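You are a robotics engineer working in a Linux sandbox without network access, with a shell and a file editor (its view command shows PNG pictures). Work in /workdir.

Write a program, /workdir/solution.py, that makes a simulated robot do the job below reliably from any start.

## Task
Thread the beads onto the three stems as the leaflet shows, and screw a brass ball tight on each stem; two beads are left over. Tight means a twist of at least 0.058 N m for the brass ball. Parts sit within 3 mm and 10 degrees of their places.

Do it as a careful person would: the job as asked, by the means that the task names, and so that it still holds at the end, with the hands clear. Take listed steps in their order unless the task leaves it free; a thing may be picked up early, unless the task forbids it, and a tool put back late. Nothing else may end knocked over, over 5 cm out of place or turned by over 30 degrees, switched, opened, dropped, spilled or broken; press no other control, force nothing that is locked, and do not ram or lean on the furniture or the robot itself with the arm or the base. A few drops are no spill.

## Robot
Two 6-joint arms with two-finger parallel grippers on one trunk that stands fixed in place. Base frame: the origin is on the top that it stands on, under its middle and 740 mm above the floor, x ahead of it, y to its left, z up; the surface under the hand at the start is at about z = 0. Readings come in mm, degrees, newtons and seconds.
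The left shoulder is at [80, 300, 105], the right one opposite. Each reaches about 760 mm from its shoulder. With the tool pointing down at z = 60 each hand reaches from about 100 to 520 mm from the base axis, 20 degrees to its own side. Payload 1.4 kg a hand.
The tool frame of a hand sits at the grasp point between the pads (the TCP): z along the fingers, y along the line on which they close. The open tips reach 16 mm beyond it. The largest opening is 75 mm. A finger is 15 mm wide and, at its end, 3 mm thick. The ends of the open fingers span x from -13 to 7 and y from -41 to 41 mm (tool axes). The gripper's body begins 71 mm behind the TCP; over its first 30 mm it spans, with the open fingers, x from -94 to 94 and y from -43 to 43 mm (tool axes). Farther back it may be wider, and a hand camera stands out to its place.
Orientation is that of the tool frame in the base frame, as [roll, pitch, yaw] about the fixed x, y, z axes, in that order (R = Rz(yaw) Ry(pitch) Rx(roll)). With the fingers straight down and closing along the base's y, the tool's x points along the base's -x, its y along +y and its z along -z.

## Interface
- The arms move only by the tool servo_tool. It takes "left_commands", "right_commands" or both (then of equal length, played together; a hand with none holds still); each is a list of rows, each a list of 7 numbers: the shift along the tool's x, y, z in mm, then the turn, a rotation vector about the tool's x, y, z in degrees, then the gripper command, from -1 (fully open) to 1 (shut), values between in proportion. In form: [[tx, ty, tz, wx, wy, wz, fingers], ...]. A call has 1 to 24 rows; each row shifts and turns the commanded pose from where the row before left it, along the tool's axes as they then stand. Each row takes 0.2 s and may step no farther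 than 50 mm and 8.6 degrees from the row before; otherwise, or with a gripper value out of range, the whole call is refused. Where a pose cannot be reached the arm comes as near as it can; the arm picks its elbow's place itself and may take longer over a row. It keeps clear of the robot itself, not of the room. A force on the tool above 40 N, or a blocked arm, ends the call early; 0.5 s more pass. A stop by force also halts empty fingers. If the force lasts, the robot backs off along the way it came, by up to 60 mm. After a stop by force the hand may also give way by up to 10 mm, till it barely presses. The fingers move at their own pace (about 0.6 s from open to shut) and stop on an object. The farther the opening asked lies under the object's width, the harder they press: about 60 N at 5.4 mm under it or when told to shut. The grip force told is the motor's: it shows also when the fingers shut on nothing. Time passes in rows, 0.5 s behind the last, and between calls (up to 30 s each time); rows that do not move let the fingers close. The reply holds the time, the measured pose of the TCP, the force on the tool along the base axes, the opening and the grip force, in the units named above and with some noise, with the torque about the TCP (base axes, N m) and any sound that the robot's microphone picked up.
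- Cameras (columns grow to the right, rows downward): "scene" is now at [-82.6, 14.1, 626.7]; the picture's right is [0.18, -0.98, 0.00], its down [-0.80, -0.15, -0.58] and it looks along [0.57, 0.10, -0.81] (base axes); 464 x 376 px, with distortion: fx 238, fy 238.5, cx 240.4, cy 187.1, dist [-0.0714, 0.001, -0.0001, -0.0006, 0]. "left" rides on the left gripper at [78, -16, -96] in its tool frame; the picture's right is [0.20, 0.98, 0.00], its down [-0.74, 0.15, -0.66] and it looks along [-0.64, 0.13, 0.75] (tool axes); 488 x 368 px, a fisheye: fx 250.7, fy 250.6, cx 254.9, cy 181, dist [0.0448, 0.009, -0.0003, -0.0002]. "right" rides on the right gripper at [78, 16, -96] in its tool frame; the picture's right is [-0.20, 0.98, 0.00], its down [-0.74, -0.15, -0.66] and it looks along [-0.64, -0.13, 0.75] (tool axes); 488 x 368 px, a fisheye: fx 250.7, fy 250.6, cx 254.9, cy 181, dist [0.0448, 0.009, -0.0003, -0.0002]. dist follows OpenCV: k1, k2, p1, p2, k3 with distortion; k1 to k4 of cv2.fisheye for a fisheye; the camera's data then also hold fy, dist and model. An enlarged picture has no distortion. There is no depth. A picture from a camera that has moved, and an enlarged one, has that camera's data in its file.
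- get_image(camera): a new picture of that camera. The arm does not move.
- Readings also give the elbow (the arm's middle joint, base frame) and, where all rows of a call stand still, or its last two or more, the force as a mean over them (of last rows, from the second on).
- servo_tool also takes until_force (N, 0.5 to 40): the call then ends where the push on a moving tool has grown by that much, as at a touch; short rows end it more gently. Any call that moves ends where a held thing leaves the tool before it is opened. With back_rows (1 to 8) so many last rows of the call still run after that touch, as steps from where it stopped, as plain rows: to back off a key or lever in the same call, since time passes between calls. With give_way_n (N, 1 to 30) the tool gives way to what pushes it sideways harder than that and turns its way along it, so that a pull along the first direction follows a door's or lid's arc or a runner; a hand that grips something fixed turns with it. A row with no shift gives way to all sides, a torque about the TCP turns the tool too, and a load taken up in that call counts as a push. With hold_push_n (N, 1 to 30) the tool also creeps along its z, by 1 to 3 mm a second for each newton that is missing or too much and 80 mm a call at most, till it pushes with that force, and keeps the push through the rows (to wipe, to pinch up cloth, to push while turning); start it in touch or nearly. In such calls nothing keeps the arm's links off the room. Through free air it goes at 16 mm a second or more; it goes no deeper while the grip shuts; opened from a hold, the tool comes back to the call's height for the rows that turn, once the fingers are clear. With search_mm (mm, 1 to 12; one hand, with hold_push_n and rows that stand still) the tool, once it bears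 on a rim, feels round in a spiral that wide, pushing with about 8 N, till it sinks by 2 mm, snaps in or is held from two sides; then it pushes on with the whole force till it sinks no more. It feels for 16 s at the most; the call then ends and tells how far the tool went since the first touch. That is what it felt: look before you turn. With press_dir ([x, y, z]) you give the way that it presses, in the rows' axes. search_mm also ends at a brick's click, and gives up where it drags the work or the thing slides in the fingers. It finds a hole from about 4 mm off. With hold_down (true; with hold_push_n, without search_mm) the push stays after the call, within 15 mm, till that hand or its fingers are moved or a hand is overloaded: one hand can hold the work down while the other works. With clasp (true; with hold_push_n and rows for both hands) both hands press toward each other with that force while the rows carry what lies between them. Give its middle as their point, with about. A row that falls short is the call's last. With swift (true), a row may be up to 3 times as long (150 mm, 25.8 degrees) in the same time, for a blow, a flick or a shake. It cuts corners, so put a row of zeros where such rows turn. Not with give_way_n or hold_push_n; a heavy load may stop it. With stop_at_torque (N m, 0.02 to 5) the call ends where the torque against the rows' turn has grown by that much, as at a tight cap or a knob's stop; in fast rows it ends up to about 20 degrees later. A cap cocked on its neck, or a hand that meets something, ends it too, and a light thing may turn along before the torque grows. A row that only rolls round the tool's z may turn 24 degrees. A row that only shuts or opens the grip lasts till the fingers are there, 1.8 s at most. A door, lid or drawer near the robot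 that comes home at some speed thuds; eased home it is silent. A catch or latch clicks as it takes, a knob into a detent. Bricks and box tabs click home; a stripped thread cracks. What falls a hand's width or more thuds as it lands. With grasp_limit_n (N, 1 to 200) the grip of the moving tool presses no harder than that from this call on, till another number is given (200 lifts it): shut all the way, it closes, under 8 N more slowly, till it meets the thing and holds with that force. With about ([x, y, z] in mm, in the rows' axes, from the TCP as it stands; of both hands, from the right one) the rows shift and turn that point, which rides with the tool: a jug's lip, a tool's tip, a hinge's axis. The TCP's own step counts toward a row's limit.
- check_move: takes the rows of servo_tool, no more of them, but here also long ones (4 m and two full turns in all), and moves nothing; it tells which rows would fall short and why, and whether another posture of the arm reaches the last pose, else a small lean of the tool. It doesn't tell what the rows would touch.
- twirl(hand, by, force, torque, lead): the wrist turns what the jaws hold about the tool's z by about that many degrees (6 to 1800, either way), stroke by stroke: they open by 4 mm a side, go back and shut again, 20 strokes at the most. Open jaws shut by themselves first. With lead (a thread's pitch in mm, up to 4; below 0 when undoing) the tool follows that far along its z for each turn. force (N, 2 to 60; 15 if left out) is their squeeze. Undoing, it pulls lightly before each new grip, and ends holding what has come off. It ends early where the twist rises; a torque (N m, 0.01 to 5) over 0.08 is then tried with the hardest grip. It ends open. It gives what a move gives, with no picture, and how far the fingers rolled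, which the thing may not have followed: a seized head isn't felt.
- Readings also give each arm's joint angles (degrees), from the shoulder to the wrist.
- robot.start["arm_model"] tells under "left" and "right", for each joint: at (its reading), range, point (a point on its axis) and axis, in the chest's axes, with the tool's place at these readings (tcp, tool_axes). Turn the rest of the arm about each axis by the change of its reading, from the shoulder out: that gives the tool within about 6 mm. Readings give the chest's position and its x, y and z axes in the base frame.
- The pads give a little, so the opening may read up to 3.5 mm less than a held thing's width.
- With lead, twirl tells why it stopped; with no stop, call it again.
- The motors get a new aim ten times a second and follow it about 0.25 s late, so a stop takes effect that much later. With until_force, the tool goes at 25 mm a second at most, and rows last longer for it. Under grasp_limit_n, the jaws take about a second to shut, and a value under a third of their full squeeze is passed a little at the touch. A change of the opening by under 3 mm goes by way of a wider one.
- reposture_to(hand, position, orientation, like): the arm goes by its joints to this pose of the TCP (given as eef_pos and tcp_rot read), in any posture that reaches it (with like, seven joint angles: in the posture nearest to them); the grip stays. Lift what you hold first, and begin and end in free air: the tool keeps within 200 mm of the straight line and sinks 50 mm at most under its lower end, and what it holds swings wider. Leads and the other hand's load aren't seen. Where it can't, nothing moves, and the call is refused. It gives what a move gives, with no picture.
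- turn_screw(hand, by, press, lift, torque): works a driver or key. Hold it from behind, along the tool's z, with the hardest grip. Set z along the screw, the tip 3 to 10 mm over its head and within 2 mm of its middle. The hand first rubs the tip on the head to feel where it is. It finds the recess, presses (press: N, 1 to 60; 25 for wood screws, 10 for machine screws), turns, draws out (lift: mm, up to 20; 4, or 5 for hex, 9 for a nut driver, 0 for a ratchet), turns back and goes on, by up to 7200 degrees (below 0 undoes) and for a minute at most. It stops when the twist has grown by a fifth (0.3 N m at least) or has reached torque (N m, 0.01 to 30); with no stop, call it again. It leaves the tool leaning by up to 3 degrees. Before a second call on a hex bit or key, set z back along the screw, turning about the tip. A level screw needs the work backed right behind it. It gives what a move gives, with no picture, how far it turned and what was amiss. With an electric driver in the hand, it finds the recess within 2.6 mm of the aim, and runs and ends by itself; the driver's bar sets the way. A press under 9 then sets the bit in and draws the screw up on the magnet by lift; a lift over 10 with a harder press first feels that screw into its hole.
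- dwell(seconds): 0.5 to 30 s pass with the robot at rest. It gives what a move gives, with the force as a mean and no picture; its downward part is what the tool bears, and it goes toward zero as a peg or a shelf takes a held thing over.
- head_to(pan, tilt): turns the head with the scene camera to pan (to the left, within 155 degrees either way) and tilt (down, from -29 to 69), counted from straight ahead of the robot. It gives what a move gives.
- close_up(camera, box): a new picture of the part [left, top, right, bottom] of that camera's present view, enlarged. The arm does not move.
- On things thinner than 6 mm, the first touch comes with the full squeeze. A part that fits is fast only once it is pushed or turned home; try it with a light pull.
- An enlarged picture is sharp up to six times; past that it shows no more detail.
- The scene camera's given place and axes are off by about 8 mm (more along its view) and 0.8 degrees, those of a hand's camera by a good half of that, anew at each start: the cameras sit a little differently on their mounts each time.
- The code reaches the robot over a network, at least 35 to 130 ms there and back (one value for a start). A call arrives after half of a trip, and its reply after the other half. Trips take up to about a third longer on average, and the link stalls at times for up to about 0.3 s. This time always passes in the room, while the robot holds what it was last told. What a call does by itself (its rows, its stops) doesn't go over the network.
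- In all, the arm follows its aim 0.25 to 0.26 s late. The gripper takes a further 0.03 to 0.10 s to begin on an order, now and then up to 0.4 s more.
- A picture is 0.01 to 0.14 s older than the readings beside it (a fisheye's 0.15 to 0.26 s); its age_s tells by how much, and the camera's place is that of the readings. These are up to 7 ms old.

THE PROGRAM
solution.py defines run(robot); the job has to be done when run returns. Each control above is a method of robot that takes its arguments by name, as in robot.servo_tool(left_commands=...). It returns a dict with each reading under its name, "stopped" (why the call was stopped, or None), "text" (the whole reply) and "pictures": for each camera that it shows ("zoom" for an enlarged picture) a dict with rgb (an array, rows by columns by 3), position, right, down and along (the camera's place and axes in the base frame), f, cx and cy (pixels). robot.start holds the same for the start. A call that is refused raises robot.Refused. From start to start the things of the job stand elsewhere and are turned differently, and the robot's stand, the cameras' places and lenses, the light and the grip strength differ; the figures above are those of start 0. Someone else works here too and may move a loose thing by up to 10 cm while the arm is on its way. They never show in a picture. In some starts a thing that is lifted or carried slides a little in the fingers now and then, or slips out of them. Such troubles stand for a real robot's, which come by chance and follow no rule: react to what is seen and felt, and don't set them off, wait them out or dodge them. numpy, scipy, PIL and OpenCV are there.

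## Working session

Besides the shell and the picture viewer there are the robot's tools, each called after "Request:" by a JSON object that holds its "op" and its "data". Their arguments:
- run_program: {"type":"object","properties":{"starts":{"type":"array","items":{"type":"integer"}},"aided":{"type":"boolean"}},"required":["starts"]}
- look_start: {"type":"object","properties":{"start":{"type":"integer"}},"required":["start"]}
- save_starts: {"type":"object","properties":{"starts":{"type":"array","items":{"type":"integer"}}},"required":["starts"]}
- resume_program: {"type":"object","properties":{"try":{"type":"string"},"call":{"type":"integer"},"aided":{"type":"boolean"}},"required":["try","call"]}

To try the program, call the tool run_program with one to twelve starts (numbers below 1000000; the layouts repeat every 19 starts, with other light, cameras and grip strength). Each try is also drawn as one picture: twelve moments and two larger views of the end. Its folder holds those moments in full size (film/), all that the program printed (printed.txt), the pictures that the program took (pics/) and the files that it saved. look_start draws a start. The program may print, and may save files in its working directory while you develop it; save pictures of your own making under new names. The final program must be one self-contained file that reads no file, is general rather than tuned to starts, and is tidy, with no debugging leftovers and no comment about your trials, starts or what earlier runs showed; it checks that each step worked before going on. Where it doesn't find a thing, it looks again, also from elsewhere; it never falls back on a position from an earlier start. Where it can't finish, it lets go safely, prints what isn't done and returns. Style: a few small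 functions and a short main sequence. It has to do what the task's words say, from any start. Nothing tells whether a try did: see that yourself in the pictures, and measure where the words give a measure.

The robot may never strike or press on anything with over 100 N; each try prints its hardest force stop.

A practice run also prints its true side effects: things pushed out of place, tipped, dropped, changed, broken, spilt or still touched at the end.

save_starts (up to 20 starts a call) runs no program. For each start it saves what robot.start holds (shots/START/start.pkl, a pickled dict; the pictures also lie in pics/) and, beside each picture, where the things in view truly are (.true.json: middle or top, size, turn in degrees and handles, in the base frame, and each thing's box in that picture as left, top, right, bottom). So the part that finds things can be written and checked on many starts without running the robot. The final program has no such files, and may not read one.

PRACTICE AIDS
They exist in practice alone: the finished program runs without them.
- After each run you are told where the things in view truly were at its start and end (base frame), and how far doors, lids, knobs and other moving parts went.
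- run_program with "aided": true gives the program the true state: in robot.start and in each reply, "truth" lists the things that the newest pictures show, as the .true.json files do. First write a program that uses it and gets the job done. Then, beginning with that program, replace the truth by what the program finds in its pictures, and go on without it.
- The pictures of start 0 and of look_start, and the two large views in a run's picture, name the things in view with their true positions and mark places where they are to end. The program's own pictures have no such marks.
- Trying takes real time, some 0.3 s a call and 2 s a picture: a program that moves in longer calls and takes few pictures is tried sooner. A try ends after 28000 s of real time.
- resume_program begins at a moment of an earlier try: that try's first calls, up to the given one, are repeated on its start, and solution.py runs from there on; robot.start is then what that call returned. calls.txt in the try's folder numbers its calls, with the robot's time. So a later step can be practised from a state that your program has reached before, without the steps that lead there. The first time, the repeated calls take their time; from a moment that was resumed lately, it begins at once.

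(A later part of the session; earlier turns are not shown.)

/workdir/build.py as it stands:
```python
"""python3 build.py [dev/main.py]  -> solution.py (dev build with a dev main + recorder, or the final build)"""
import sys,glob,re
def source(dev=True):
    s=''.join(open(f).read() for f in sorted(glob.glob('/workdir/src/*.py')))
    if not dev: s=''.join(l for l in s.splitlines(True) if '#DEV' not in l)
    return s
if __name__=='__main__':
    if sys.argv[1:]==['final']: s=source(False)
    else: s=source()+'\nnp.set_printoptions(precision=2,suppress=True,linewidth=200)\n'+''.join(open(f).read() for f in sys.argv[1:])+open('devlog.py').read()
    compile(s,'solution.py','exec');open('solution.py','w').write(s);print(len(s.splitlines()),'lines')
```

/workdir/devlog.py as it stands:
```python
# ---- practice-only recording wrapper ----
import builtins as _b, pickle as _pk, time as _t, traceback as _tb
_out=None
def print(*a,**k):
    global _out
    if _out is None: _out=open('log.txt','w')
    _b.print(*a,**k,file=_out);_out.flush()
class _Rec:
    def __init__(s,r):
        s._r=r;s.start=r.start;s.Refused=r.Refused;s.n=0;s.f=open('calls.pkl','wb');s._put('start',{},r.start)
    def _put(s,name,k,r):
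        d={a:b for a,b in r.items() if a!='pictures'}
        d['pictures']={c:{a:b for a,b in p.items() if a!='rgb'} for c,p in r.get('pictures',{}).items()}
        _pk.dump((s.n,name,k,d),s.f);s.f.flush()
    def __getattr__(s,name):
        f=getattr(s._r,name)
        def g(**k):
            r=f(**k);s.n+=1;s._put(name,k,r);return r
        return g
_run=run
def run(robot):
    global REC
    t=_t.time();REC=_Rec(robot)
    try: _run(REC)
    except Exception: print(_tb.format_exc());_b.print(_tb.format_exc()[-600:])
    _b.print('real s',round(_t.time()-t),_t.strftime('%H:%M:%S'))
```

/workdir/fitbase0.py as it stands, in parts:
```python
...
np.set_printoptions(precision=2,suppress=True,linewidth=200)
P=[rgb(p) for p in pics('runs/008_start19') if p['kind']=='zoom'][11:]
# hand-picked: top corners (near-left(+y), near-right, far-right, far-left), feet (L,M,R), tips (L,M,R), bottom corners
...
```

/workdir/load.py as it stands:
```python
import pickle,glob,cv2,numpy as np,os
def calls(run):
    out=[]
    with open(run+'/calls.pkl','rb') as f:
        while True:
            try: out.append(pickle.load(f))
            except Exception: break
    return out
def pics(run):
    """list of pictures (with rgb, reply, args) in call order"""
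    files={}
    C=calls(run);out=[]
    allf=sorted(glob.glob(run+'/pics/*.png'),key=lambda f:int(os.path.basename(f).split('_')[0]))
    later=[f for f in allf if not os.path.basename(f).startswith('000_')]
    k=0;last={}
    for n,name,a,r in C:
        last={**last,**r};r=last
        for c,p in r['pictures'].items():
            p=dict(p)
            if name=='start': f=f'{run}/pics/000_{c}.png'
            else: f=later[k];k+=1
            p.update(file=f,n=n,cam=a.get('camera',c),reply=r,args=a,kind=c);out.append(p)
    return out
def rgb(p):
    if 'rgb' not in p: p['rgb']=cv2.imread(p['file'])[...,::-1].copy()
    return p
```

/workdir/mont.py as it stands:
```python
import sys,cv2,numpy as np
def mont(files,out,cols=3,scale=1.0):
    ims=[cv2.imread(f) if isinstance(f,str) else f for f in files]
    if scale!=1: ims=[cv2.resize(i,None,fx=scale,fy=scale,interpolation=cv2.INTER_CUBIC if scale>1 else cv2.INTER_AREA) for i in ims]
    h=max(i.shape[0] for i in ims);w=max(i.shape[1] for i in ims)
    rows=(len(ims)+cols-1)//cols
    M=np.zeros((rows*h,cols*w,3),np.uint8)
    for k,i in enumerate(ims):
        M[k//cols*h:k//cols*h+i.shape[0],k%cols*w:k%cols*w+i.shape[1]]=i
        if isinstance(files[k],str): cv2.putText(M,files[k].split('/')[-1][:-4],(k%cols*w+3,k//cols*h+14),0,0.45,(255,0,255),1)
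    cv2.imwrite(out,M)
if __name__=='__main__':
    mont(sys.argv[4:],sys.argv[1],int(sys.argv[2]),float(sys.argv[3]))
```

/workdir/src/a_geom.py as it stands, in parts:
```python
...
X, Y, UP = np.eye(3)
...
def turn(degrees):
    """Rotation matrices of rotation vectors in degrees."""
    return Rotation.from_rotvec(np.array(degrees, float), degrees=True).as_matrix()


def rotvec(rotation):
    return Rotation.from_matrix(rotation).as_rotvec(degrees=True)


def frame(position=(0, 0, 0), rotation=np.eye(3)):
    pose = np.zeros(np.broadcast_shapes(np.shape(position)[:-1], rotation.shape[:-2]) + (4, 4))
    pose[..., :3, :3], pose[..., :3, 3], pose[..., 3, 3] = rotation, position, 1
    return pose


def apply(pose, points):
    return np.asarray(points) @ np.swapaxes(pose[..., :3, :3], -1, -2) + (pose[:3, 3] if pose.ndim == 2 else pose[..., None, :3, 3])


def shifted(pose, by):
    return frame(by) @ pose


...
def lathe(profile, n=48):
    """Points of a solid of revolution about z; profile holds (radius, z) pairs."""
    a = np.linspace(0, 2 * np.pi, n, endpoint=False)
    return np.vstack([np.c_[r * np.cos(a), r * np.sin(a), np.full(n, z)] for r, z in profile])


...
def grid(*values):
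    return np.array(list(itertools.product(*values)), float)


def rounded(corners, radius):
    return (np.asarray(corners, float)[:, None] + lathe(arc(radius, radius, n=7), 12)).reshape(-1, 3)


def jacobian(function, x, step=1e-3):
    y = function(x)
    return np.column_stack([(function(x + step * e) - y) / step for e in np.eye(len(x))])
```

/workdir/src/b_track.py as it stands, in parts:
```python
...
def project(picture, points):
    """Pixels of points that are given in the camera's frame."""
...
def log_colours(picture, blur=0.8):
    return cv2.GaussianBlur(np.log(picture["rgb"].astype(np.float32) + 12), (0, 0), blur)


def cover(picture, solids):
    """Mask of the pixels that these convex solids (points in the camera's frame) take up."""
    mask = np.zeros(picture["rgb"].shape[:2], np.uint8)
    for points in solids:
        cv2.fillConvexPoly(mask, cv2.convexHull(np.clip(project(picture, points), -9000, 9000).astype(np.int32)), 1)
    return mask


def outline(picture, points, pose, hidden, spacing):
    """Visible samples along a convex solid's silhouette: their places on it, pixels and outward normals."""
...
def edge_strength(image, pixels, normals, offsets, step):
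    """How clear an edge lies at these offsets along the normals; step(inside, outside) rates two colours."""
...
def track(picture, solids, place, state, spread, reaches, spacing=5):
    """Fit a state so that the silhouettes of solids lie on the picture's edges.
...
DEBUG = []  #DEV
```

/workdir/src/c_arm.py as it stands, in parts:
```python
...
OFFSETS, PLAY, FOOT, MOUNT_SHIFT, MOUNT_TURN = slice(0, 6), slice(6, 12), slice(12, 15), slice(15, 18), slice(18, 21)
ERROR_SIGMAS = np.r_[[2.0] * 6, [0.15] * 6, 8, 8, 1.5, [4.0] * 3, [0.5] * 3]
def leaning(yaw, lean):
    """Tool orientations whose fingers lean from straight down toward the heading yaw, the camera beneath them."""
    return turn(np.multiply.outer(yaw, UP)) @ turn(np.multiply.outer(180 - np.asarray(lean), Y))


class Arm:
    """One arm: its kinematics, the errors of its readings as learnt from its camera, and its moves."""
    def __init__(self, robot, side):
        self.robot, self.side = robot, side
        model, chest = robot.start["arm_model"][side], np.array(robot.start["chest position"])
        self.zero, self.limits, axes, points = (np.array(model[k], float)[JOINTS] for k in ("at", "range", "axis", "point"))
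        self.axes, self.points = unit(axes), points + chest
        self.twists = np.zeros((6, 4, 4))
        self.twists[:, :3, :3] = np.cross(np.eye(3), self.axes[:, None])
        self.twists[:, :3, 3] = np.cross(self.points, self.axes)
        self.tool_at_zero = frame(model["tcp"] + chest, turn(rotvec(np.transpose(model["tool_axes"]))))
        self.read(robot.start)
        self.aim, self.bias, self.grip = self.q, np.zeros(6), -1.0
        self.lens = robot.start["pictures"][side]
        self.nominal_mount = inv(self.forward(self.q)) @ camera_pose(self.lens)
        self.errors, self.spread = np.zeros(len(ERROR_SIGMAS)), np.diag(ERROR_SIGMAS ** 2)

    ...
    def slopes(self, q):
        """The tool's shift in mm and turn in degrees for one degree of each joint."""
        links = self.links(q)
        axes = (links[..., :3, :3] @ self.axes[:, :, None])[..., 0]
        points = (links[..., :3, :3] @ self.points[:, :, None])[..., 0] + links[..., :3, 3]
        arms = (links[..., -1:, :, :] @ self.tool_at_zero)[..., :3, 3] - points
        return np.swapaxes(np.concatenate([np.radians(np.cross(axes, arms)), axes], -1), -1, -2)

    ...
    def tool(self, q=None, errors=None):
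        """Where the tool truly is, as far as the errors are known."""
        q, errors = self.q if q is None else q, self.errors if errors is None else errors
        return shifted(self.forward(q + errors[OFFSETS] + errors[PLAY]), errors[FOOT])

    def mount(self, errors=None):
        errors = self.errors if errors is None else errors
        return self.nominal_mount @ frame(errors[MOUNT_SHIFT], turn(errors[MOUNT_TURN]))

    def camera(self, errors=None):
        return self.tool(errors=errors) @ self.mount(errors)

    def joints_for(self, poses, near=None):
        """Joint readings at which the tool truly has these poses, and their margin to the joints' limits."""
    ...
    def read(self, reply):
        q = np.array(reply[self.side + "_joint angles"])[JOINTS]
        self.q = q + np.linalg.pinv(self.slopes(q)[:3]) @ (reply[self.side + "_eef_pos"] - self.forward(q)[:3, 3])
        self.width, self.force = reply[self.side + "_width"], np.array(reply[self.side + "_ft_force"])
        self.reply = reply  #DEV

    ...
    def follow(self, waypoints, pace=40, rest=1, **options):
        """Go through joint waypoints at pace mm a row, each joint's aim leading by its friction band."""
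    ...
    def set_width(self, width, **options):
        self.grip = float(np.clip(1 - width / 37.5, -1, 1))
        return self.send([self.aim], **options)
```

View /workdir/v/a.png

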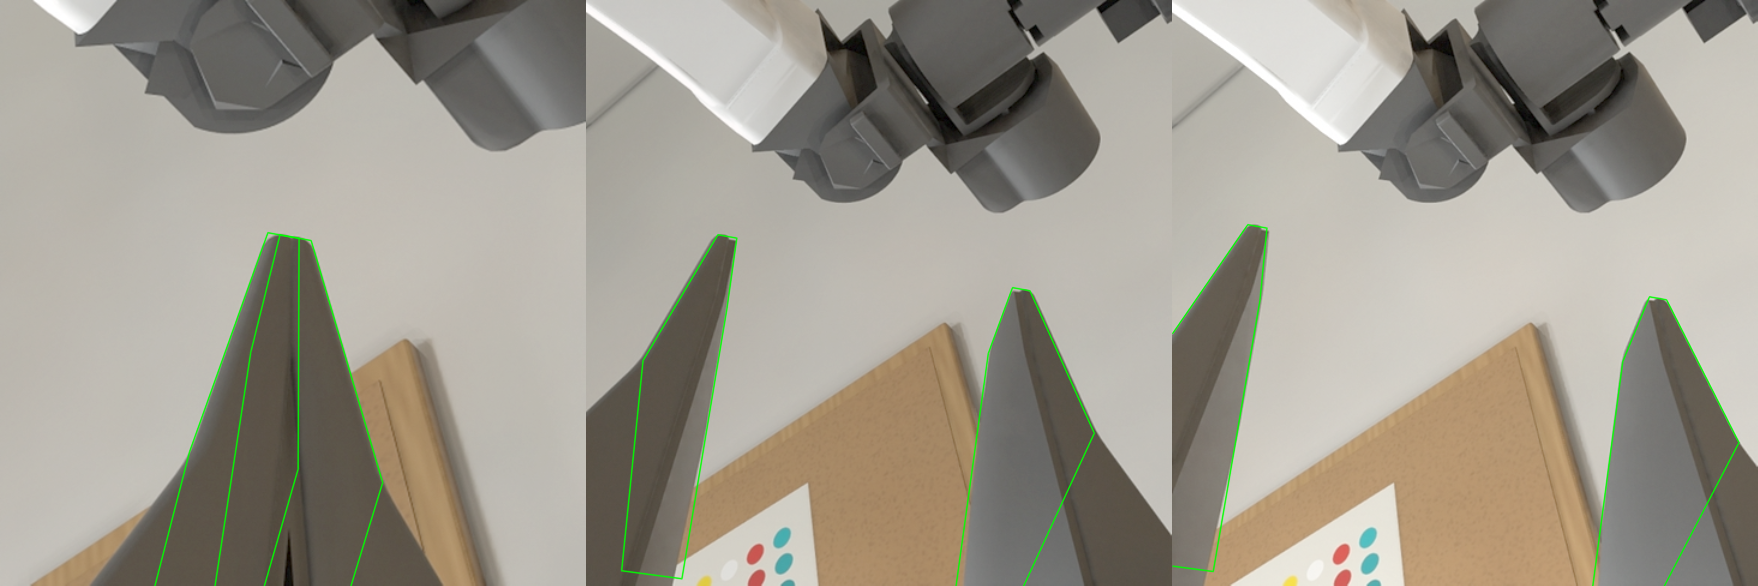

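```bash
cd /workdir; cat > src/d_see.py <<'E'


# ---------------------------------------------------------------- what the cameras look for

STEM_TIPS = np.array([[0, 56, 133.5], [0, 0, 146], [0, -56, 116.5]])  # left, middle, right; in the base's frame
BOARD_TOP, BASE_TOP = 12, 36
SLAB = rounded(grid((-35.1, 35.1), (-87.6, 87.6), (BOARD_TOP + 2.4, BASE_TOP - 2.4)), 2.4)
RODS = [lathe([(1.9, BASE_TOP), (1.9, z - 1.5), (0.6, z)], 16) + [x, y, 0] for x, y, z in STEM_TIPS]


def fingertips(width):
    """The last 26 mm of both fingers, in the tool's frame."""
    corners = [(7, -0.8, 16), (7, 1.6, 16), (-4.5, -0.8, 16), (-4.5, 2.3, 16), (7, -0.8, -10), (7, 6.2, -10), (-29.5, -0.8, -10), (-29.5, 7, -10)]
    return [(np.array(corners) + width / 2 * Y) * [1, side, 1] for side in (-1, 1)]


def finger_roots(width):
    corners = np.vstack([grid((9, -32), (-2, 9), [-7]), grid((9, -95), (-2, 30), [-70])])
    return [(corners + width / 2 * Y) * [1, side, 1] for side in (-1, 1)]


def close_up(robot, camera, lens, points):
    """An enlarged picture of points that are given in the camera's frame."""
    pixels = project(lens, points)
    size = lens["rgb"].shape[1::-1]
    low, high = np.clip(pixels.min(0), 0, np.subtract(size, 30)), np.clip(pixels.max(0), 30, size)
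    return robot.close_up(camera=camera, box=[int(v) for v in (*low, *high)])["pictures"]["zoom"]


def hand_picture(arm, points, margin):
    """An enlarged picture of points in the room."""
    return close_up(arm.robot, arm.side, arm.lens, apply(inv(arm.camera()), rounded(points, margin)))


def finger_mask(arm, picture, tips=True):
    solids = finger_roots(arm.width) + (fingertips(arm.width) if tips else [])
    return cv2.dilate(cover(picture, [apply(inv(arm.mount()), s) for s in solids]), np.ones((7, 7)))


def calibrate_mount(arm):
    """Learn how the hand's camera sits on the gripper from the fingertips' outlines."""
    picture = hand_picture(arm, apply(arm.tool(), grid([0], (-arm.width / 2, arm.width / 2), [8])), 14)

    def place(errors, masks):
        poses = [inv(arm.mount(errors))] * 2
        return (poses, [cover(picture, [apply(poses[0], s) for s in finger_roots(arm.width)])] * 2) if masks else poses
    errors, spread, found = track(picture, [(s, darker) for s in fingertips(arm.width)], place, arm.errors, arm.spread, (70, 25, 8, 3, 2))
    show(picture, "mount", found, errors[15:])  #DEV
    if found.min() > 0.5:
        arm.errors, arm.spread = errors, spread
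    return found.min() > 0.5


def calibrate_on_base(arm, base, reaches=(20, 8, 3, 2), hiding=()):
    """Learn the errors of the arm's readings from the outline of the base and its stems."""
    picture = hand_picture(arm, apply(base, np.vstack([SLAB[::84], STEM_TIPS])), 10 + reaches[0] / 2)
    hidden = finger_mask(arm, picture) | cover(picture, [apply(inv(arm.camera()), points) for points in hiding])
    errors, spread = arm.errors.copy(), arm.spread.copy()
    errors[PLAY] = spread[PLAY] = spread[:, PLAY] = 0
    spread[PLAY, PLAY] = np.diag(ERROR_SIGMAS[PLAY] ** 2)

    def place(errors, masks):
        poses = [inv(arm.camera(errors)) @ base] * 4
        return (poses, [hidden] * 4) if masks else poses
    errors, spread, found = track(picture, [(SLAB, darker)] + [(rod, differs) for rod in RODS], place, errors, spread, reaches)
    show(picture, "base", found, arm.tool(errors=errors)[:3, 3] - arm.tool()[:3, 3])  #DEV
    if found[0] > 0.6:
        arm.errors, arm.spread = errors, spread
    return found[0] > 0.6
SHOWN = []  #DEV
def show(picture, tag, *values):  #DEV
    import os; os.makedirs("fits", exist_ok=True); im = picture["rgb"][..., ::-1].copy()  #DEV
    for u, g in zip(*DEBUG): cv2.circle(im, tuple(np.round(u * 16).astype(int)), 12, (0, 255, 0) if g else (0, 0, 255), -1, cv2.LINE_AA, 4)  #DEV
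    DEBUG.clear(); SHOWN.append(tag); cv2.imwrite(f"fits/{len(SHOWN):03d}_{tag.replace(' ', '_')}.jpg", im); print("   fit", len(SHOWN), tag, *values)  #DEV
E
cat > dev/common.py <<'E'
TRUTH={}
def truth(robot,cam):
    out={}
    for t in robot.get_image(camera=cam)['truth']:
        k=t['name']
        while k in out: k+='+'
        out[k]=t
    TRUTH.update(out);return out
def line(A,goal,step=8):
    T=A.tool();n=int(norm((goal-T)[:3,3])/step)+1
    D=rotvec(goal[:3,:3]@T[:3,:3].T)
    P=np.array([frame(T[:3,3]+(goal-T)[:3,3]*s,turn(D*s)@T[:3,:3]) for s in np.linspace(0,1,n+1)[1:]])
    q,m=A.joints_for(P,A.q)
    if m.min()<0: print('LIMIT',m)
    return q
def go(A,pos,R,**k):
    q,m=A.joints_for(frame(pos,R))
    if m<0: print('LIMIT',pos,m)
    return A.follow([q],**k)
def nudge(A,goal,tol=0.6,n=4):
    for i in range(n):
        e=(goal-A.tool()[:3,3])[:2]
        print('   nudge',e)
        if norm(e)<tol: return
        J=A.slopes(A.q)[:2,3:5];q=A.q.copy();q[3:5]+=np.linalg.solve(J,e);A.follow([q])
def start_arm(robot,side):
    A=Arm(robot,side);s=1 if side=='left' else -1
    robot.head_to(pan=0,tilt=-20);robot.get_image(camera='scene')
    go(A,[300,s*300,220],leaning(0,40))
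    for w in (30,50):
        A.set_width(w);calibrate_mount(A)
    A.set_width(70)
    go(A,[230,s*120,225],leaning(-s*45,30))
    T=truth(robot,side)
    B=np.array(T['three-stem base']['centre']);B[2]=0;base=frame(B)
    for i,(az,d,z,lean) in enumerate(((50,120,200,25),(75,170,130,35),(20,100,210,20),(45,20,200,25))):
        go(A,B+[-d*np.cos(np.radians(az)),s*d*np.sin(np.radians(az)),z],leaning(-s*az,lean),rest=2)
        calibrate_on_base(A,base,(70,25,8,3,2) if i==0 else (20,8,3,2))
    print(A.errors)
    return A,B
E
cat > dev/e2.py <<'E'
def pick(robot,A,name,yaw,lean,point,limit,width):
    c=np.array(TRUTH[name]['centre']);R=leaning(yaw,lean);G=frame(c-R@point,R)
    go(A,[*(G[:2,3]-R[:2,2]*30),200],leaning(yaw,max(lean,25)))
    A.set_width(width)
    go(A,G[:3,3]-R[:,2]*20+30*UP,R,rest=2)
    hand_picture(A,[c],22)
    A.follow(line(A,G),pace=10);print('at grasp',A.tool()[:3,3]-G[:3,3],A.force)
    hand_picture(A,[c],22)
    print(A.set_width(0,grasp_limit_n=limit),A.width,A.reply[A.side+'_grip_force'],A.force,A.reply['time'])
    hand_picture(A,[c],22)
    print(A.follow(line(A,shifted(A.tool(),30*UP)),pace=10),A.width,A.force)
    hand_picture(A,[apply(A.tool(),point)],22)
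    t=truth(robot,A.side)[name];print('in hand',apply(inv(A.tool()),t['centre']),t['tilt'])
    go(A,[*(G[:2,3]-R[:2,2]*30),200],leaning(yaw,max(lean,25)))
def thread(robot,A,B,name,stem,yaw,lean,point,half,off=0):
    R=leaning(yaw,lean);tip=B+STEM_TIPS[stem]
    go(A,tip+50*UP-R@point,R)
    go(A,tip+(half+10)*UP-R@point,R,pace=15,rest=2)
    calibrate_on_base(A,frame(B),hiding=[apply(A.tool(),rounded([point],14))])
    hand_picture(A,[apply(A.tool(),point)],22)
    t=truth(robot,A.side)[name];point=apply(inv(A.tool()),t['centre']);print('in hand',point,t['tilt'])
    nudge(A,tip-A.tool()[:3,:3]@point+off*Y)
    hand_picture(A,[tip+10*UP],22)
    for k in range(2):
        q=A.q.copy();q[1]+=-9/A.slopes(q)[2,1]
        print(A.follow([q],pace=3),apply(A.tool(),point)-tip,A.force)
        hand_picture(A,[tip+5*UP],22)
    T=truth(robot,A.side);print(T.get(name),T.get('three-stem base'))
    print(A.set_width(A.width+12),A.reply['text'][-200:])
    A.follow(line(A,shifted(A.tool(),50*UP)))
    T=truth(robot,A.side);print(T.get(name),T.get('three-stem base'))
    go(A,tip+60*UP-R@point,R)
def run(robot):
    TRUTH.update({t['name']:t for t in robot.start['truth']})
    A,B=start_arm(robot,'left')
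    p=np.array([2,0,11.])
    pick(robot,A,'orange disc bead',-40,20,p,15,45)
    thread(robot,A,B,'orange disc bead',0,-45,20,p,5.5)
    p=np.array([1,0,9.])
    pick(robot,A,'red round bead',-30,20,p,15,40)
    thread(robot,A,B,'red round bead',0,-45,20,p,9,off=1.5)
    pick(robot,A,'red double-cone bead',-40,20,p,15,40)
    thread(robot,A,B,'red double-cone bead',0,-45,20,p,9.5,off=2.5)
    # push the slab
    A.set_width(0);R=leaning(-60,25);P=B+[-10,105,42]
    go(A,P+170*UP,R);A.follow(line(A,frame(P,R),25),pace=25)
    for k in range(5):
        print(A.follow(line(A,frame(P-(k+1)*5*Y,R)),pace=5),A.tool()[:3,3]-B,A.force,truth(robot,'left').get('three-stem base'))
    A.follow(line(A,frame(P+20*UP,R),25));go(A,P+170*UP,R)
E
python3 build.py dev/common.py dev/e2.py
```

```text
516 lines
```

Request:
{"op": "run_program", "data": {"starts": [0], "aided": true}}

```text
start 0: the program ran to its end; ended at 10 s after 10 calls; force stops 0; side effects: none; picture: runs/011_start0/film.png
truly, at the start (base frame, mm): orange disc bead middle [255.0, 145.0, 18.0], turned -90.0 degrees; teal round bead middle [179.0, -167.0, 9.0], turned 103.0 degrees; yellow barrel bead middle [449.0, -285.0, 25.0], turned 148.0 degrees; white round bead middle [398.0, -245.0, 21.0], turned -123.0 degrees; red double-cone bead middle [294.0, 108.0, 22.0], turned -169.0 degrees; blue barrel bead middle [308.0, -180.0, 25.0], turned -90.0 degrees; white cube bead middle [312.0, 286.0, 8.0], turned 131.0 degrees; red round bead middle [231.0, 204.0, 21.0], turned -177.0 degrees; teal barrel bead middle [225.0, -233.0, 25.0], turned 24.0 degrees; yellow double-cone bead middle [394.0, 156.0, 22.0], turned 9.0 degrees; teal disc bead middle [343.0, -275.0, 18.0],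 turned -115.0 degrees; blue cube bead middle [335.0, 176.0, 20.0], turned -101.0 degrees; yellow round bead middle [278.0, -237.0, 21.0], turned 23.0 degrees; white disc bead middle [361.0, -180.0, 18.0], turned -90.0 degrees; orange round bead middle [363.0, 241.0, 21.0], turned -86.0 degrees; brass ball middle [188.0, -47.0, 13.0], turned 0.0 degrees
truly, at the end (base frame, mm): orange disc bead middle [255.0, 145.0, 18.0], turned -90.0 degrees; teal round bead middle [179.0, -167.0, 9.0], turned 103.0 degrees; yellow barrel bead middle [449.0, -285.0, 25.0], turned 148.0 degrees; white round bead middle [398.0, -245.0, 21.0], turned -123.0 degrees; red double-cone bead middle [294.0, 108.0, 22.0], turned -169.0 degrees; blue barrel bead middle [308.0, -180.0, 25.0], turned -90.0 degrees; white cube bead middle [312.0, 286.0, 8.0], turned 131.0 degrees; red round bead middle [231.0, 204.0, 21.0], turned -177.0 degrees; teal barrel bead middle [225.0, -233.0, 25.0], turned 24.0 degrees; yellow double-cone bead middle [394.0, 156.0, 22.0], turned 9.0 degrees; teal disc bead middle [343.0, -275.0, 18.0], turned -115.0 degrees; blue cube bead middle [335.0, 176.0, 20.0], turned -101.0 degrees; yellow round bead middle [278.0, -237.0, 21.0], turned 23.0 degrees; white disc bead middle [361.0, -180.0, 18.0], turned -90.0 degrees; orange round bead middle [363.0, 241.0, 21.0], turned -86.0 degrees; brass ball middle [188.0, -47.0, 13.0], turned 0.0 degrees
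Traceback (most recent call last):
  File "solution.py", line 514, in run
    try: _run(REC)
         ~~~~^^^^^
  File "solution.py", line 476, in run
    A,B=start_arm(robot,'left')
        ~~~~~~~~~^^^^^^^^^^^^^^
  File "solution.py", line 436, in start_arm
    B=np.array(T['three-stem base']['centre']);B[2]=0;base=frame(B)
               ~^^^^^^^^^^^^^^^^^^^
KeyError: 'three-stem base'

real s 13 06:15:06
```

```bash
cd /workdir; cat $(ls -d runs/* | tail -1)/log.txt
```

```text
   fit 1 mount [0.88 0.84] [ 4.19  1.45  9.52  0.05 -0.72  0.38]
   fit 2 mount [0.11 0.  ] [ 4.23  1.41  9.48  0.02 -0.74  0.38]
Traceback (most recent call last):
  File "solution.py", line 514, in run
    try: _run(REC)
         ~~~~^^^^^
  File "solution.py", line 476, in run
    A,B=start_arm(robot,'left')
        ~~~~~~~~~^^^^^^^^^^^^^^
  File "solution.py", line 436, in start_arm
    B=np.array(T['three-stem base']['centre']);B[2]=0;base=frame(B)
               ~^^^^^^^^^^^^^^^^^^^
KeyError: 'three-stem base'
```

```bash
cd /workdir; python3 mont.py v/a.png 2 1.3 runs/011_start0/fits/*
```

```text
(no output)
```

View /workdir/v/a.png

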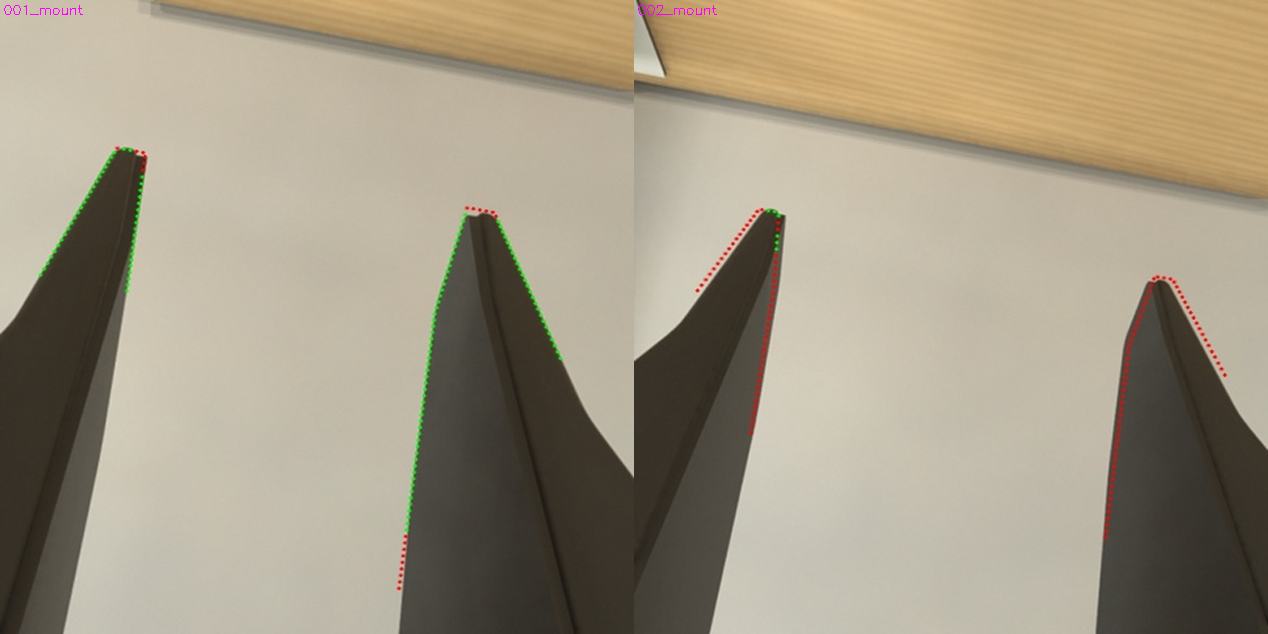

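```bash
cd /workdir; cat > t_finger.py <<'E'
from load import *
from mont import mont
import build,sys
exec(build.source());np.set_printoptions(precision=2,suppress=True,linewidth=200)
from scipy.optimize import least_squares
SETS=[('runs/008_start19','left',(24,27),[0.3,-3.9,2.5]),('runs/011_start0','left',(5,7),[4.2,1.4,9.5])]
PP=[];m0=[]
for i,(run,side,ns,m) in enumerate(SETS):
    class R: start=calls(run)[0][3]
    A=Arm(R,side);PP+=[(rgb(p),i,A.nominal_mount,p['reply'][side+'_width']) for p in pics(run) if p['n'] in ns];m0+=[*m,0,0,0]
N=9
def tip(par,side,w):
    t0,s,x0,xs,yin,t1,zk,rec,r=par;c=[]
    for z in (16-r,zk,-10):
        for x,t in ((7-r,t0),(x0+r-xs*(16-z),t0+t1)):
            for y in (yin+r+rec*max(zk-z,0),t+s*(16-z)-r): c.append([x,side*(w/2+y),z])
    return rounded(c,r)
def rest(side,w): return grid((12,-40),side*(w/2+np.array([-4,25])),(-6,-30))
def pose(x,i,nom): m=x[N+6*i:N+6*i+6];return inv(nom@frame(m[:3],turn(m[3:])))
def edges(x,reach):
    out=[]
    for p,i,nom,w in PP:
        M=pose(x,i,nom);im=log_colours(p)
        for s in(-1,1):
            pl,px,nm=outline(p,tip(x[:N],s,w),M,cover(p,[apply(M,rest(s,w))]),3)
            off=np.arange(-reach,reach+.01,.25);S=edge_strength(im,px,nm,off,darker);k=S.argmax(1);ok=S.max(1)>0.08
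            out.append((p,i,nom,s,w,(px+nm*off[k][:,None])[ok]))
    return out
x=np.r_[2.4,.18,-4.5,.96,0,0.7,0,0.05,0.4,m0];x0=x.copy();x0[N:]=0;sig=np.r_[1,.2,3,.3,.5,1,3,.1,.1,([5]*3+[.4]*3)*len(SETS)]
for reach in (14,8,5,3,2):
    E=edges(x,reach)
    def res(x):
        o=[3*(x-x0)/sig]
        for p,i,nom,s,w,u in E:
            h=cv2.convexHull(project(p,apply(pose(x,i,nom),tip(x[:N],s,w))).astype(np.float32))
            o.append([cv2.pointPolygonTest(h,(float(a),float(b)),True) for a,b in u])
        return np.concatenate(o)
    r=least_squares(res,x,loss='soft_l1',f_scale=reach/4,jac=lambda x:jacobian(res,x,0.01),max_nfev=20);x=r.x;print(x[:N],x[N:],np.median(np.abs(r.fun)))
V=[]
for p,i,nom,w in PP:
    im=p['rgb'][...,::-1].copy();M=pose(x,i,nom)
    for s in(-1,1): cv2.polylines(im,[np.int32(cv2.convexHull(np.float32(project(p,apply(M,tip(x[:N],s,w)))))*16)],True,(0,255,0),1,cv2.LINE_AA,4)
    V.append(im[90:400])
mont(V,'v/a.png',2,1.4)
E
python3 t_finger.py
```

```text
[ 2.97  0.18 -4.2   1.02  0.28  0.7  -0.02  0.05  0.38] [-0.26 -3.37 -4.15  0.03  0.47 -0.17  1.46  2.35  2.05 -0.09  0.65  0.27] 0.3655019178813477
[ 3.1   0.18 -4.1   0.96  0.19  0.7   0.    0.05  0.39] [-0.68 -3.53 -3.98  0.06  0.65 -0.22  2.45  2.8   0.03 -0.04  0.14 -0.05] 0.21116153817844593
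[ 3.11  0.18 -4.14  0.95  0.2   0.7  -0.    0.05  0.41] [-0.49 -3.47 -4.17  0.06  0.56 -0.21  2.32  2.9  -0.02  0.01  0.2   0.03] 0.17146214937623744
[ 3.14  0.18 -4.14  0.95  0.2   0.7  -0.    0.05  0.4 ] [-0.37 -3.34 -4.41  0.1   0.5  -0.24  2.49  2.74 -0.16 -0.07  0.12  0.05] 0.1529017462194008
[ 3.12  0.18 -4.24  0.94  0.21  0.7   0.    0.05  0.4 ] [ 0.12 -3.36 -4.54  0.06  0.3  -0.26  2.59  2.81 -0.14 -0.05  0.08  0.02] 0.17532324213137204
```

View /workdir/v/a.png

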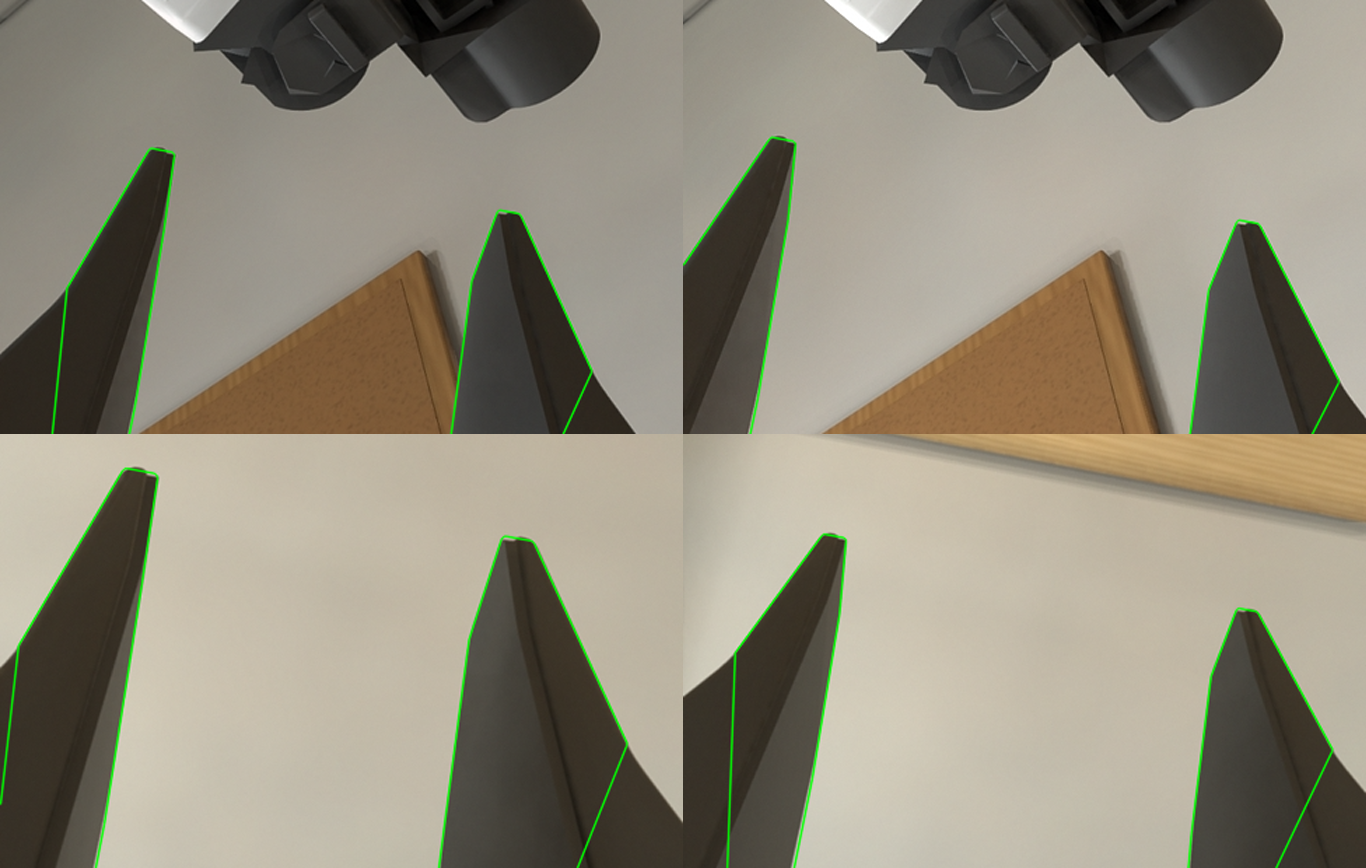

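```bash
cd /workdir; python3 - <<'E'
s=open('src/d_see.py').read()
a=s.index('    corners = [(7, -0.8, 16)');b=s.index('\n',a)
s=s[:a]+'''    corners = [(7, 0.2, 16), (7, 3.1, 16), (-4.2, 0.2, 16), (-4.2, 3.8, 16), (7, 0.2, 0), (-19.3, 0.2, 0),
               (7, 0.7, -10), (7, 7.8, -10), (-28.8, 0.7, -10), (-28.8, 8.5, -10)]'''+s[b:]
s=s.replace('''    if found.min() > 0.5:
        arm.errors, arm.spread = errors, spread
''','''    if found.min() > 0.5:
        spread[MOUNT_SHIFT, MOUNT_SHIFT] += 0.4 ** 2 * np.eye(3)
        arm.errors, arm.spread = errors, spread
''')
open('src/d_see.py','w').write(s)
s=open('dev/common.py').read()
s=s.replace("for w in (30,50):","for w in (70,50):").replace("    B=np.array(T['three-stem base']['centre']);B[2]=0;base=frame(B)","    base=frame(B)").replace("def start_arm(robot,side):","def start_arm(robot,side,B=np.array([315.,-45,0])):")
open('dev/common.py','w').write(s)
E
python3 build.py dev/common.py dev/e2.py
```

```text
518 lines
```

Request:
{"op": "run_program", "data": {"starts": [0], "aided": true}}

```text
start 0: the program ran to its end; ended at 71 s after 80 calls; force stops 0; side effects: none; picture: runs/012_start0/film.png
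truly, at the start (base frame, mm): orange disc bead middle [255.0, 145.0, 18.0], turned -90.0 degrees; teal round bead middle [179.0, -167.0, 9.0], turned 103.0 degrees; yellow barrel bead middle [449.0, -285.0, 25.0], turned 148.0 degrees; white round bead middle [398.0, -245.0, 21.0], turned -123.0 degrees; red double-cone bead middle [294.0, 108.0, 22.0], turned -169.0 degrees; blue barrel bead middle [308.0, -180.0, 25.0], turned -90.0 degrees; white cube bead middle [312.0, 286.0, 8.0], turned 131.0 degrees; red round bead middle [231.0, 204.0, 21.0], turned -177.0 degrees; teal barrel bead middle [225.0, -233.0, 25.0], turned 24.0 degrees; yellow double-cone bead middle [394.0, 156.0, 22.0], turned 9.0 degrees; teal disc bead middle [343.0, -275.0, 18.0], turned -115.0 degrees; blue cube bead middle [335.0, 176.0, 20.0], turned -101.0 degrees; yellow round bead middle [278.0, -237.0, 21.0], turned 23.0 degrees; white disc bead middle [361.0, -180.0, 18.0], turned -90.0 degrees; orange round bead middle [363.0, 241.0, 21.0], turned -86.0 degrees; brass ball middle [188.0, -47.0, 13.0], turned 0.0 degrees
truly, at the end (base frame, mm): orange disc bead middle [315.0, 11.0, 42.0], turned -95.0 degrees; teal round bead middle [179.0, -167.0, 9.0], turned 103.0 degrees; yellow barrel bead middle [449.0, -285.0, 25.0], turned 147.0 degrees; white round bead middle [398.0, -245.0, 21.0], turned -123.0 degrees; red double-cone bead middle [294.0, 108.0, 22.0], turned -169.0 degrees; blue barrel bead middle [308.0, -180.0, 25.0], turned -90.0 degrees; white cube bead middle [312.0, 286.0, 8.0], turned 131.0 degrees; red round bead middle [231.0, 204.0, 21.0], turned -177.0 degrees; teal barrel bead middle [225.0, -233.0, 25.0], turned 23.0 degrees; yellow double-cone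 bead middle [394.0, 156.0, 22.0], turned 9.0 degrees; teal disc bead middle [343.0, -275.0, 18.0], turned -115.0 degrees; blue cube bead middle [335.0, 176.0, 20.0], turned -101.0 degrees; yellow round bead middle [278.0, -237.0, 21.0], turned 23.0 degrees; white disc bead middle [361.0, -180.0, 18.0], turned -90.0 degrees; orange round bead middle [363.0, 241.0, 21.0], turned -86.0 degrees; brass ball middle [188.0, -47.0, 13.0], turned 0.0 degrees
.within_steps(aims + aims[-1:] * rest), **options)
           ~~~~~~~~~^^^^^^^^^^^^^^^^^^^^^^^^^^^^^^^^^^^^^^^^^^^^^^^^^^^^^^^
  File "solution.py", line 297, in send
    reply = self.robot.servo_tool(**{self.side + "_commands": rows[first:first + 24]}, **options)
  File "solution.py", line 510, in g
    r=f(**k);s.n+=1;s._put(name,k,r);return r
           ~~~~~~~~~~~~^^
Refused: row 2 steps farther than a row can; nothing moved

real s 126 06:19:14
```

```bash
cd /workdir; cat $(ls -d runs/* | tail -1)/log.txt
```

```text
   fit 1 mount [0.95 0.96] [ 2.6   2.16  0.78 -0.08  0.09 -0.01]
   fit 2 mount [0.95 0.95] [ 2.93  2.12  0.31 -0.13 -0.06  0.02]
   fit 3 base [0.99 0.95 0.83 0.83] [-1.15 -1.18 -1.28]
   fit 4 base [0.88 0.8  0.84 0.84] [ 0.56 -2.1   1.99]
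   fit 5 base [0.99 0.99 0.96 0.85] [ 0.3  -0.3  -2.74]
   fit 6 base [0.98 0.94 0.95 0.84] [-1.29  0.4   0.34]
[ 0.78  0.03 -0.13  0.23  1.04  0.23  0.05  0.    0.07  0.04  0.2   0.06  0.44 -1.38 -0.99  2.8   2.17  0.6  -0.11 -0.03  0.02]
at grasp [-1.11 -0.82 -0.68] [-0.5 -1.8  3.5]
None 24.0 13.5 [ 0.  -3.1  5. ] 27.8
None 24.0 [-1.   0.6 -4.8]
in hand [4.07 0.57 9.75] 0
   fit 7 base [0.98 0.97 0.9  0.81] [ 0.77  0.98 -0.16]
in hand [ 3.67 -0.06 11.79] 1
   nudge [ 0. -2.]
   nudge [ 0.5 -0.5]
   nudge [-0.89 -0.59]
   nudge [0.41 0.21]
None [-0.21 -1.06  1.77] [-2.9  2.7 -0.2]
None [-0.21 -0.92 -6.22] [-3.1  3.2 -1.9]
{'name': 'orange disc bead', 'centre': [315.0, 10.0, 128.0], 'size': [25.0, 25.0, 11.0], 'yaw': -95.0, 'tilt': 3, 'foot_top_z': [121.0, 134.0]} None
None  344.8]
left joints allow a turn about the tool's z of: [120.0, -120.0]
chest position: [-0.2, 0.0, 104.9]
chest axes: [[1.0, 0.0, 0.0], [0.0, 1.0, 0.0], [0.0, 0.0, 1.0]]
head pan, tilt: [-0.1, -20.0]
{'name': 'orange disc bead', 'centre': [315.0, 11.0, 42.0], 'size': [25.0, 25.0, 11.0], 'yaw': -95.0, 'tilt': 0, 'foot_top_z': [36.0, 47.0]} None
at grasp [-7.21  2.74 44.1 ] [ 0.2 -0.3  4.1]
None 0.0 32.6 [ 0.2 -0.2  2.3] 55.1
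None 0.0 [-2.   2.9 -4.5]
in hand [ 28.5    1.58 123.55] 0
   fit 8 base [0.99 0.74 0.87 0.81] [-0.87 -1.88  2.17]
in hand [106.78   6.56 223.76] 0
   nudge [  84.  -191.5]
   nudge [  83.8 -192. ]
   nudge [  84.31 -193.22]
   nudge [  83.51 -194.62]
None [ -80.16  204.29 -112.05] [ 3.  -1.6  5.7]
None [ -80.77  210.58 -112.14] [-0.2 -0.9  3.7]
{'name': 'red round bead', 'centre': [231.0, 204.0, 21.0], 'size': [21.0, 21.0, 18.0], 'yaw': -177.0, 'tilt': 0, 'foot_top_z': [12.0, 30.0]} None
None 9, 344.8]
left joints allow a turn about the tool's z of: [50.0, -70.0]
chest position: [-0.2, 0.0, 104.9]
chest axes: [[1.0, 0.0, 0.0], [0.0, 1.0, 0.0], [0.0, 0.0, 1.0]]
head pan, tilt: [-0.1, -20.0]
LIMIT [ -0.52  -2.1   -3.72  -5.39  -7.11  -8.89 -10.75]
{'name': 'red round bead', 'centre': [231.0, 204.0, 21.0], 'size': [21.0, 21.0, 18.0], 'yaw': -177.0, 'tilt': 0, 'foot_top_z': [12.0, 30.0]} None
LIMIT [327.2  -10.48 440.29] -99.0
Traceback (most recent call last):
  File "solution.py", line 516, in run
    try: _run(REC)
         ~~~~^^^^^
  File "solution.py", line 485, in run
    pick(robot,A,'red double-cone bead',-40,20,p,15,40)
    ~~~~^^^^^^^^^^^^^^^^^^^^^^^^^^^^^^^^^^^^^^^^^^^^^^^
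  File "solution.py", line 446, in pick
    go(A,[*(G[:2,3]-R[:2,2]*30),200],leaning(yaw,max(lean,25)))
    ~~^^^^^^^^^^^^^^^^^^^^^^^^^^^^^^^^^^^^^^^^^^^^^^^^^^^^^^^^^
  File "solution.py", line 422, in go
    return A.follow([q],**k)
           ~~~~~~~~^^^^^^^^^
  File "solution.py", line 314, in follow
    return self.send(self.within_steps(aims + aims[-1:] * rest), **options)
           ~~~~~~~~~^^^^^^^^^^^^^^^^^^^^^^^^^^^^^^^^^^^^^^^^^^^^^^^^^^^^^^^
  File "solution.py", line 297, in send
    reply = self.robot.servo_tool(**{self.side + "_commands": rows[first:first + 24]}, **options)
  File "solution.py", line 510, in g
    r=f(**k);s.n+=1;s._put(name,k,r);return r
Refused: row 2 steps farther than a row can; nothing moved
```

```bash
cd /workdir; python3 - <<'E'
from load import *
for n,name,a,r in calls('runs/012_start0'):
    if 42<=n<=52 and name=='servo_tool':
        print(n,r['time'],r['left_eef_pos'],r['left_tcp_rot'],r['left_joint angles'],len(a['left_commands']),[l for l in r['text'].splitlines() if not l.startswith(('left_','right_','chest','head','time'))])
E
P=runs/012_start0/pics; ls $P/*zoom.png | head -30 | tr '\n' ' '; python3 mont.py v/a.png 4 0.8 $(ls $P/*zoom.png | sed -n 7,18p)
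```

```text
42 41.1 [316.0, 11.3, 140.9] [-178.4, 16.9, 135.5] [47.8, 19.3, 0.0, 77.9, 65.9, 89.4, 3.2] 5 ["left joints allow a turn about the tool's z of: [120.0, -120.0]"]
45 42.7 [316.1, 11.4, 141.2] [-178.4, 17.0, 135.5] [47.8, 19.2, 0.0, 77.9, 65.9, 89.4, 3.2] 1 ["left joints allow a turn about the tool's z of: [120.0, -120.0]"]
46 44.8 [315.0, 12.4, 192.6] [-178.4, 17.1, 135.4] [47.8, 21.8, 0.0, 62.3, 78.7, 89.4, 3.1] 8 ["left joints allow a turn about the tool's z of: [120.0, -120.0]"]
48 45.9 [317.0, 12.8, 202.4] [-178.9, 19.3, 135.7] [47.8, 20.5, 0.0, 62.1, 78.1, 90.0, 3.3] 2 ["left joints allow a turn about the tool's z of: [120.0, -120.0]"]
49 48.1 [219.9, 210.1, 202.6] [-178.8, 25.9, 150.3] [28.0, -29.8, 0.0, 109.2, 74.8, 88.0, -1.5] 8 ["left joints allow a turn about the tool's z of: [130.0, -130.0]"]
50 49.5 [219.9, 210.2, 202.7] [-178.8, 25.9, 150.3] [28.1, -29.8, 0.0, 109.2, 74.8, 88.1, -1.5] 1 ["left joints allow a turn about the tool's z of: [130.0, -130.0]"]
51 51.2 [222.5, 208.0, 77.7] [-178.9, 19.6, 150.5] [28.4, -28.0, 0.0, 136.2, 52.2, 88.5, -1.0] 6 ["left joints allow a turn about the tool's z of: [130.0, -130.0]"]
runs/012_start0/pics/005_zoom.png runs/012_start0/pics/007_zoom.png runs/012_start0/pics/013_zoom.png runs/012_start0/pics/016_zoom.png runs/012_start0/pics/018_zoom.png runs/012_start0/pics/021_zoom.png runs/012_start0/pics/025_zoom.png runs/012_start0/pics/028_zoom.png runs/012_start0/pics/030_zoom.png runs/012_start0/pics/032_zoom.png runs/012_start0/pics/038_zoom.png runs/012_start0/pics/039_zoom.png runs/012_start0/pics/045_zoom.png runs/012_start0/pics/047_zoom.png runs/012_start0/pics/049_zoom.png runs/012_start0/pics/060_zoom.png runs/012_start0/pics/062_zoom.png runs/012_start0/pics/065_zoom.png runs/012_start0/pics/067_zoom.png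 runs/012_start0/pics/072_zoom.png runs/012_start0/pics/073_zoom.png runs/012_start0/pics/080_zoom.png runs/012_start0/pics/082_zoom.png runs/012_start0/pics/085_zoom.png 
```

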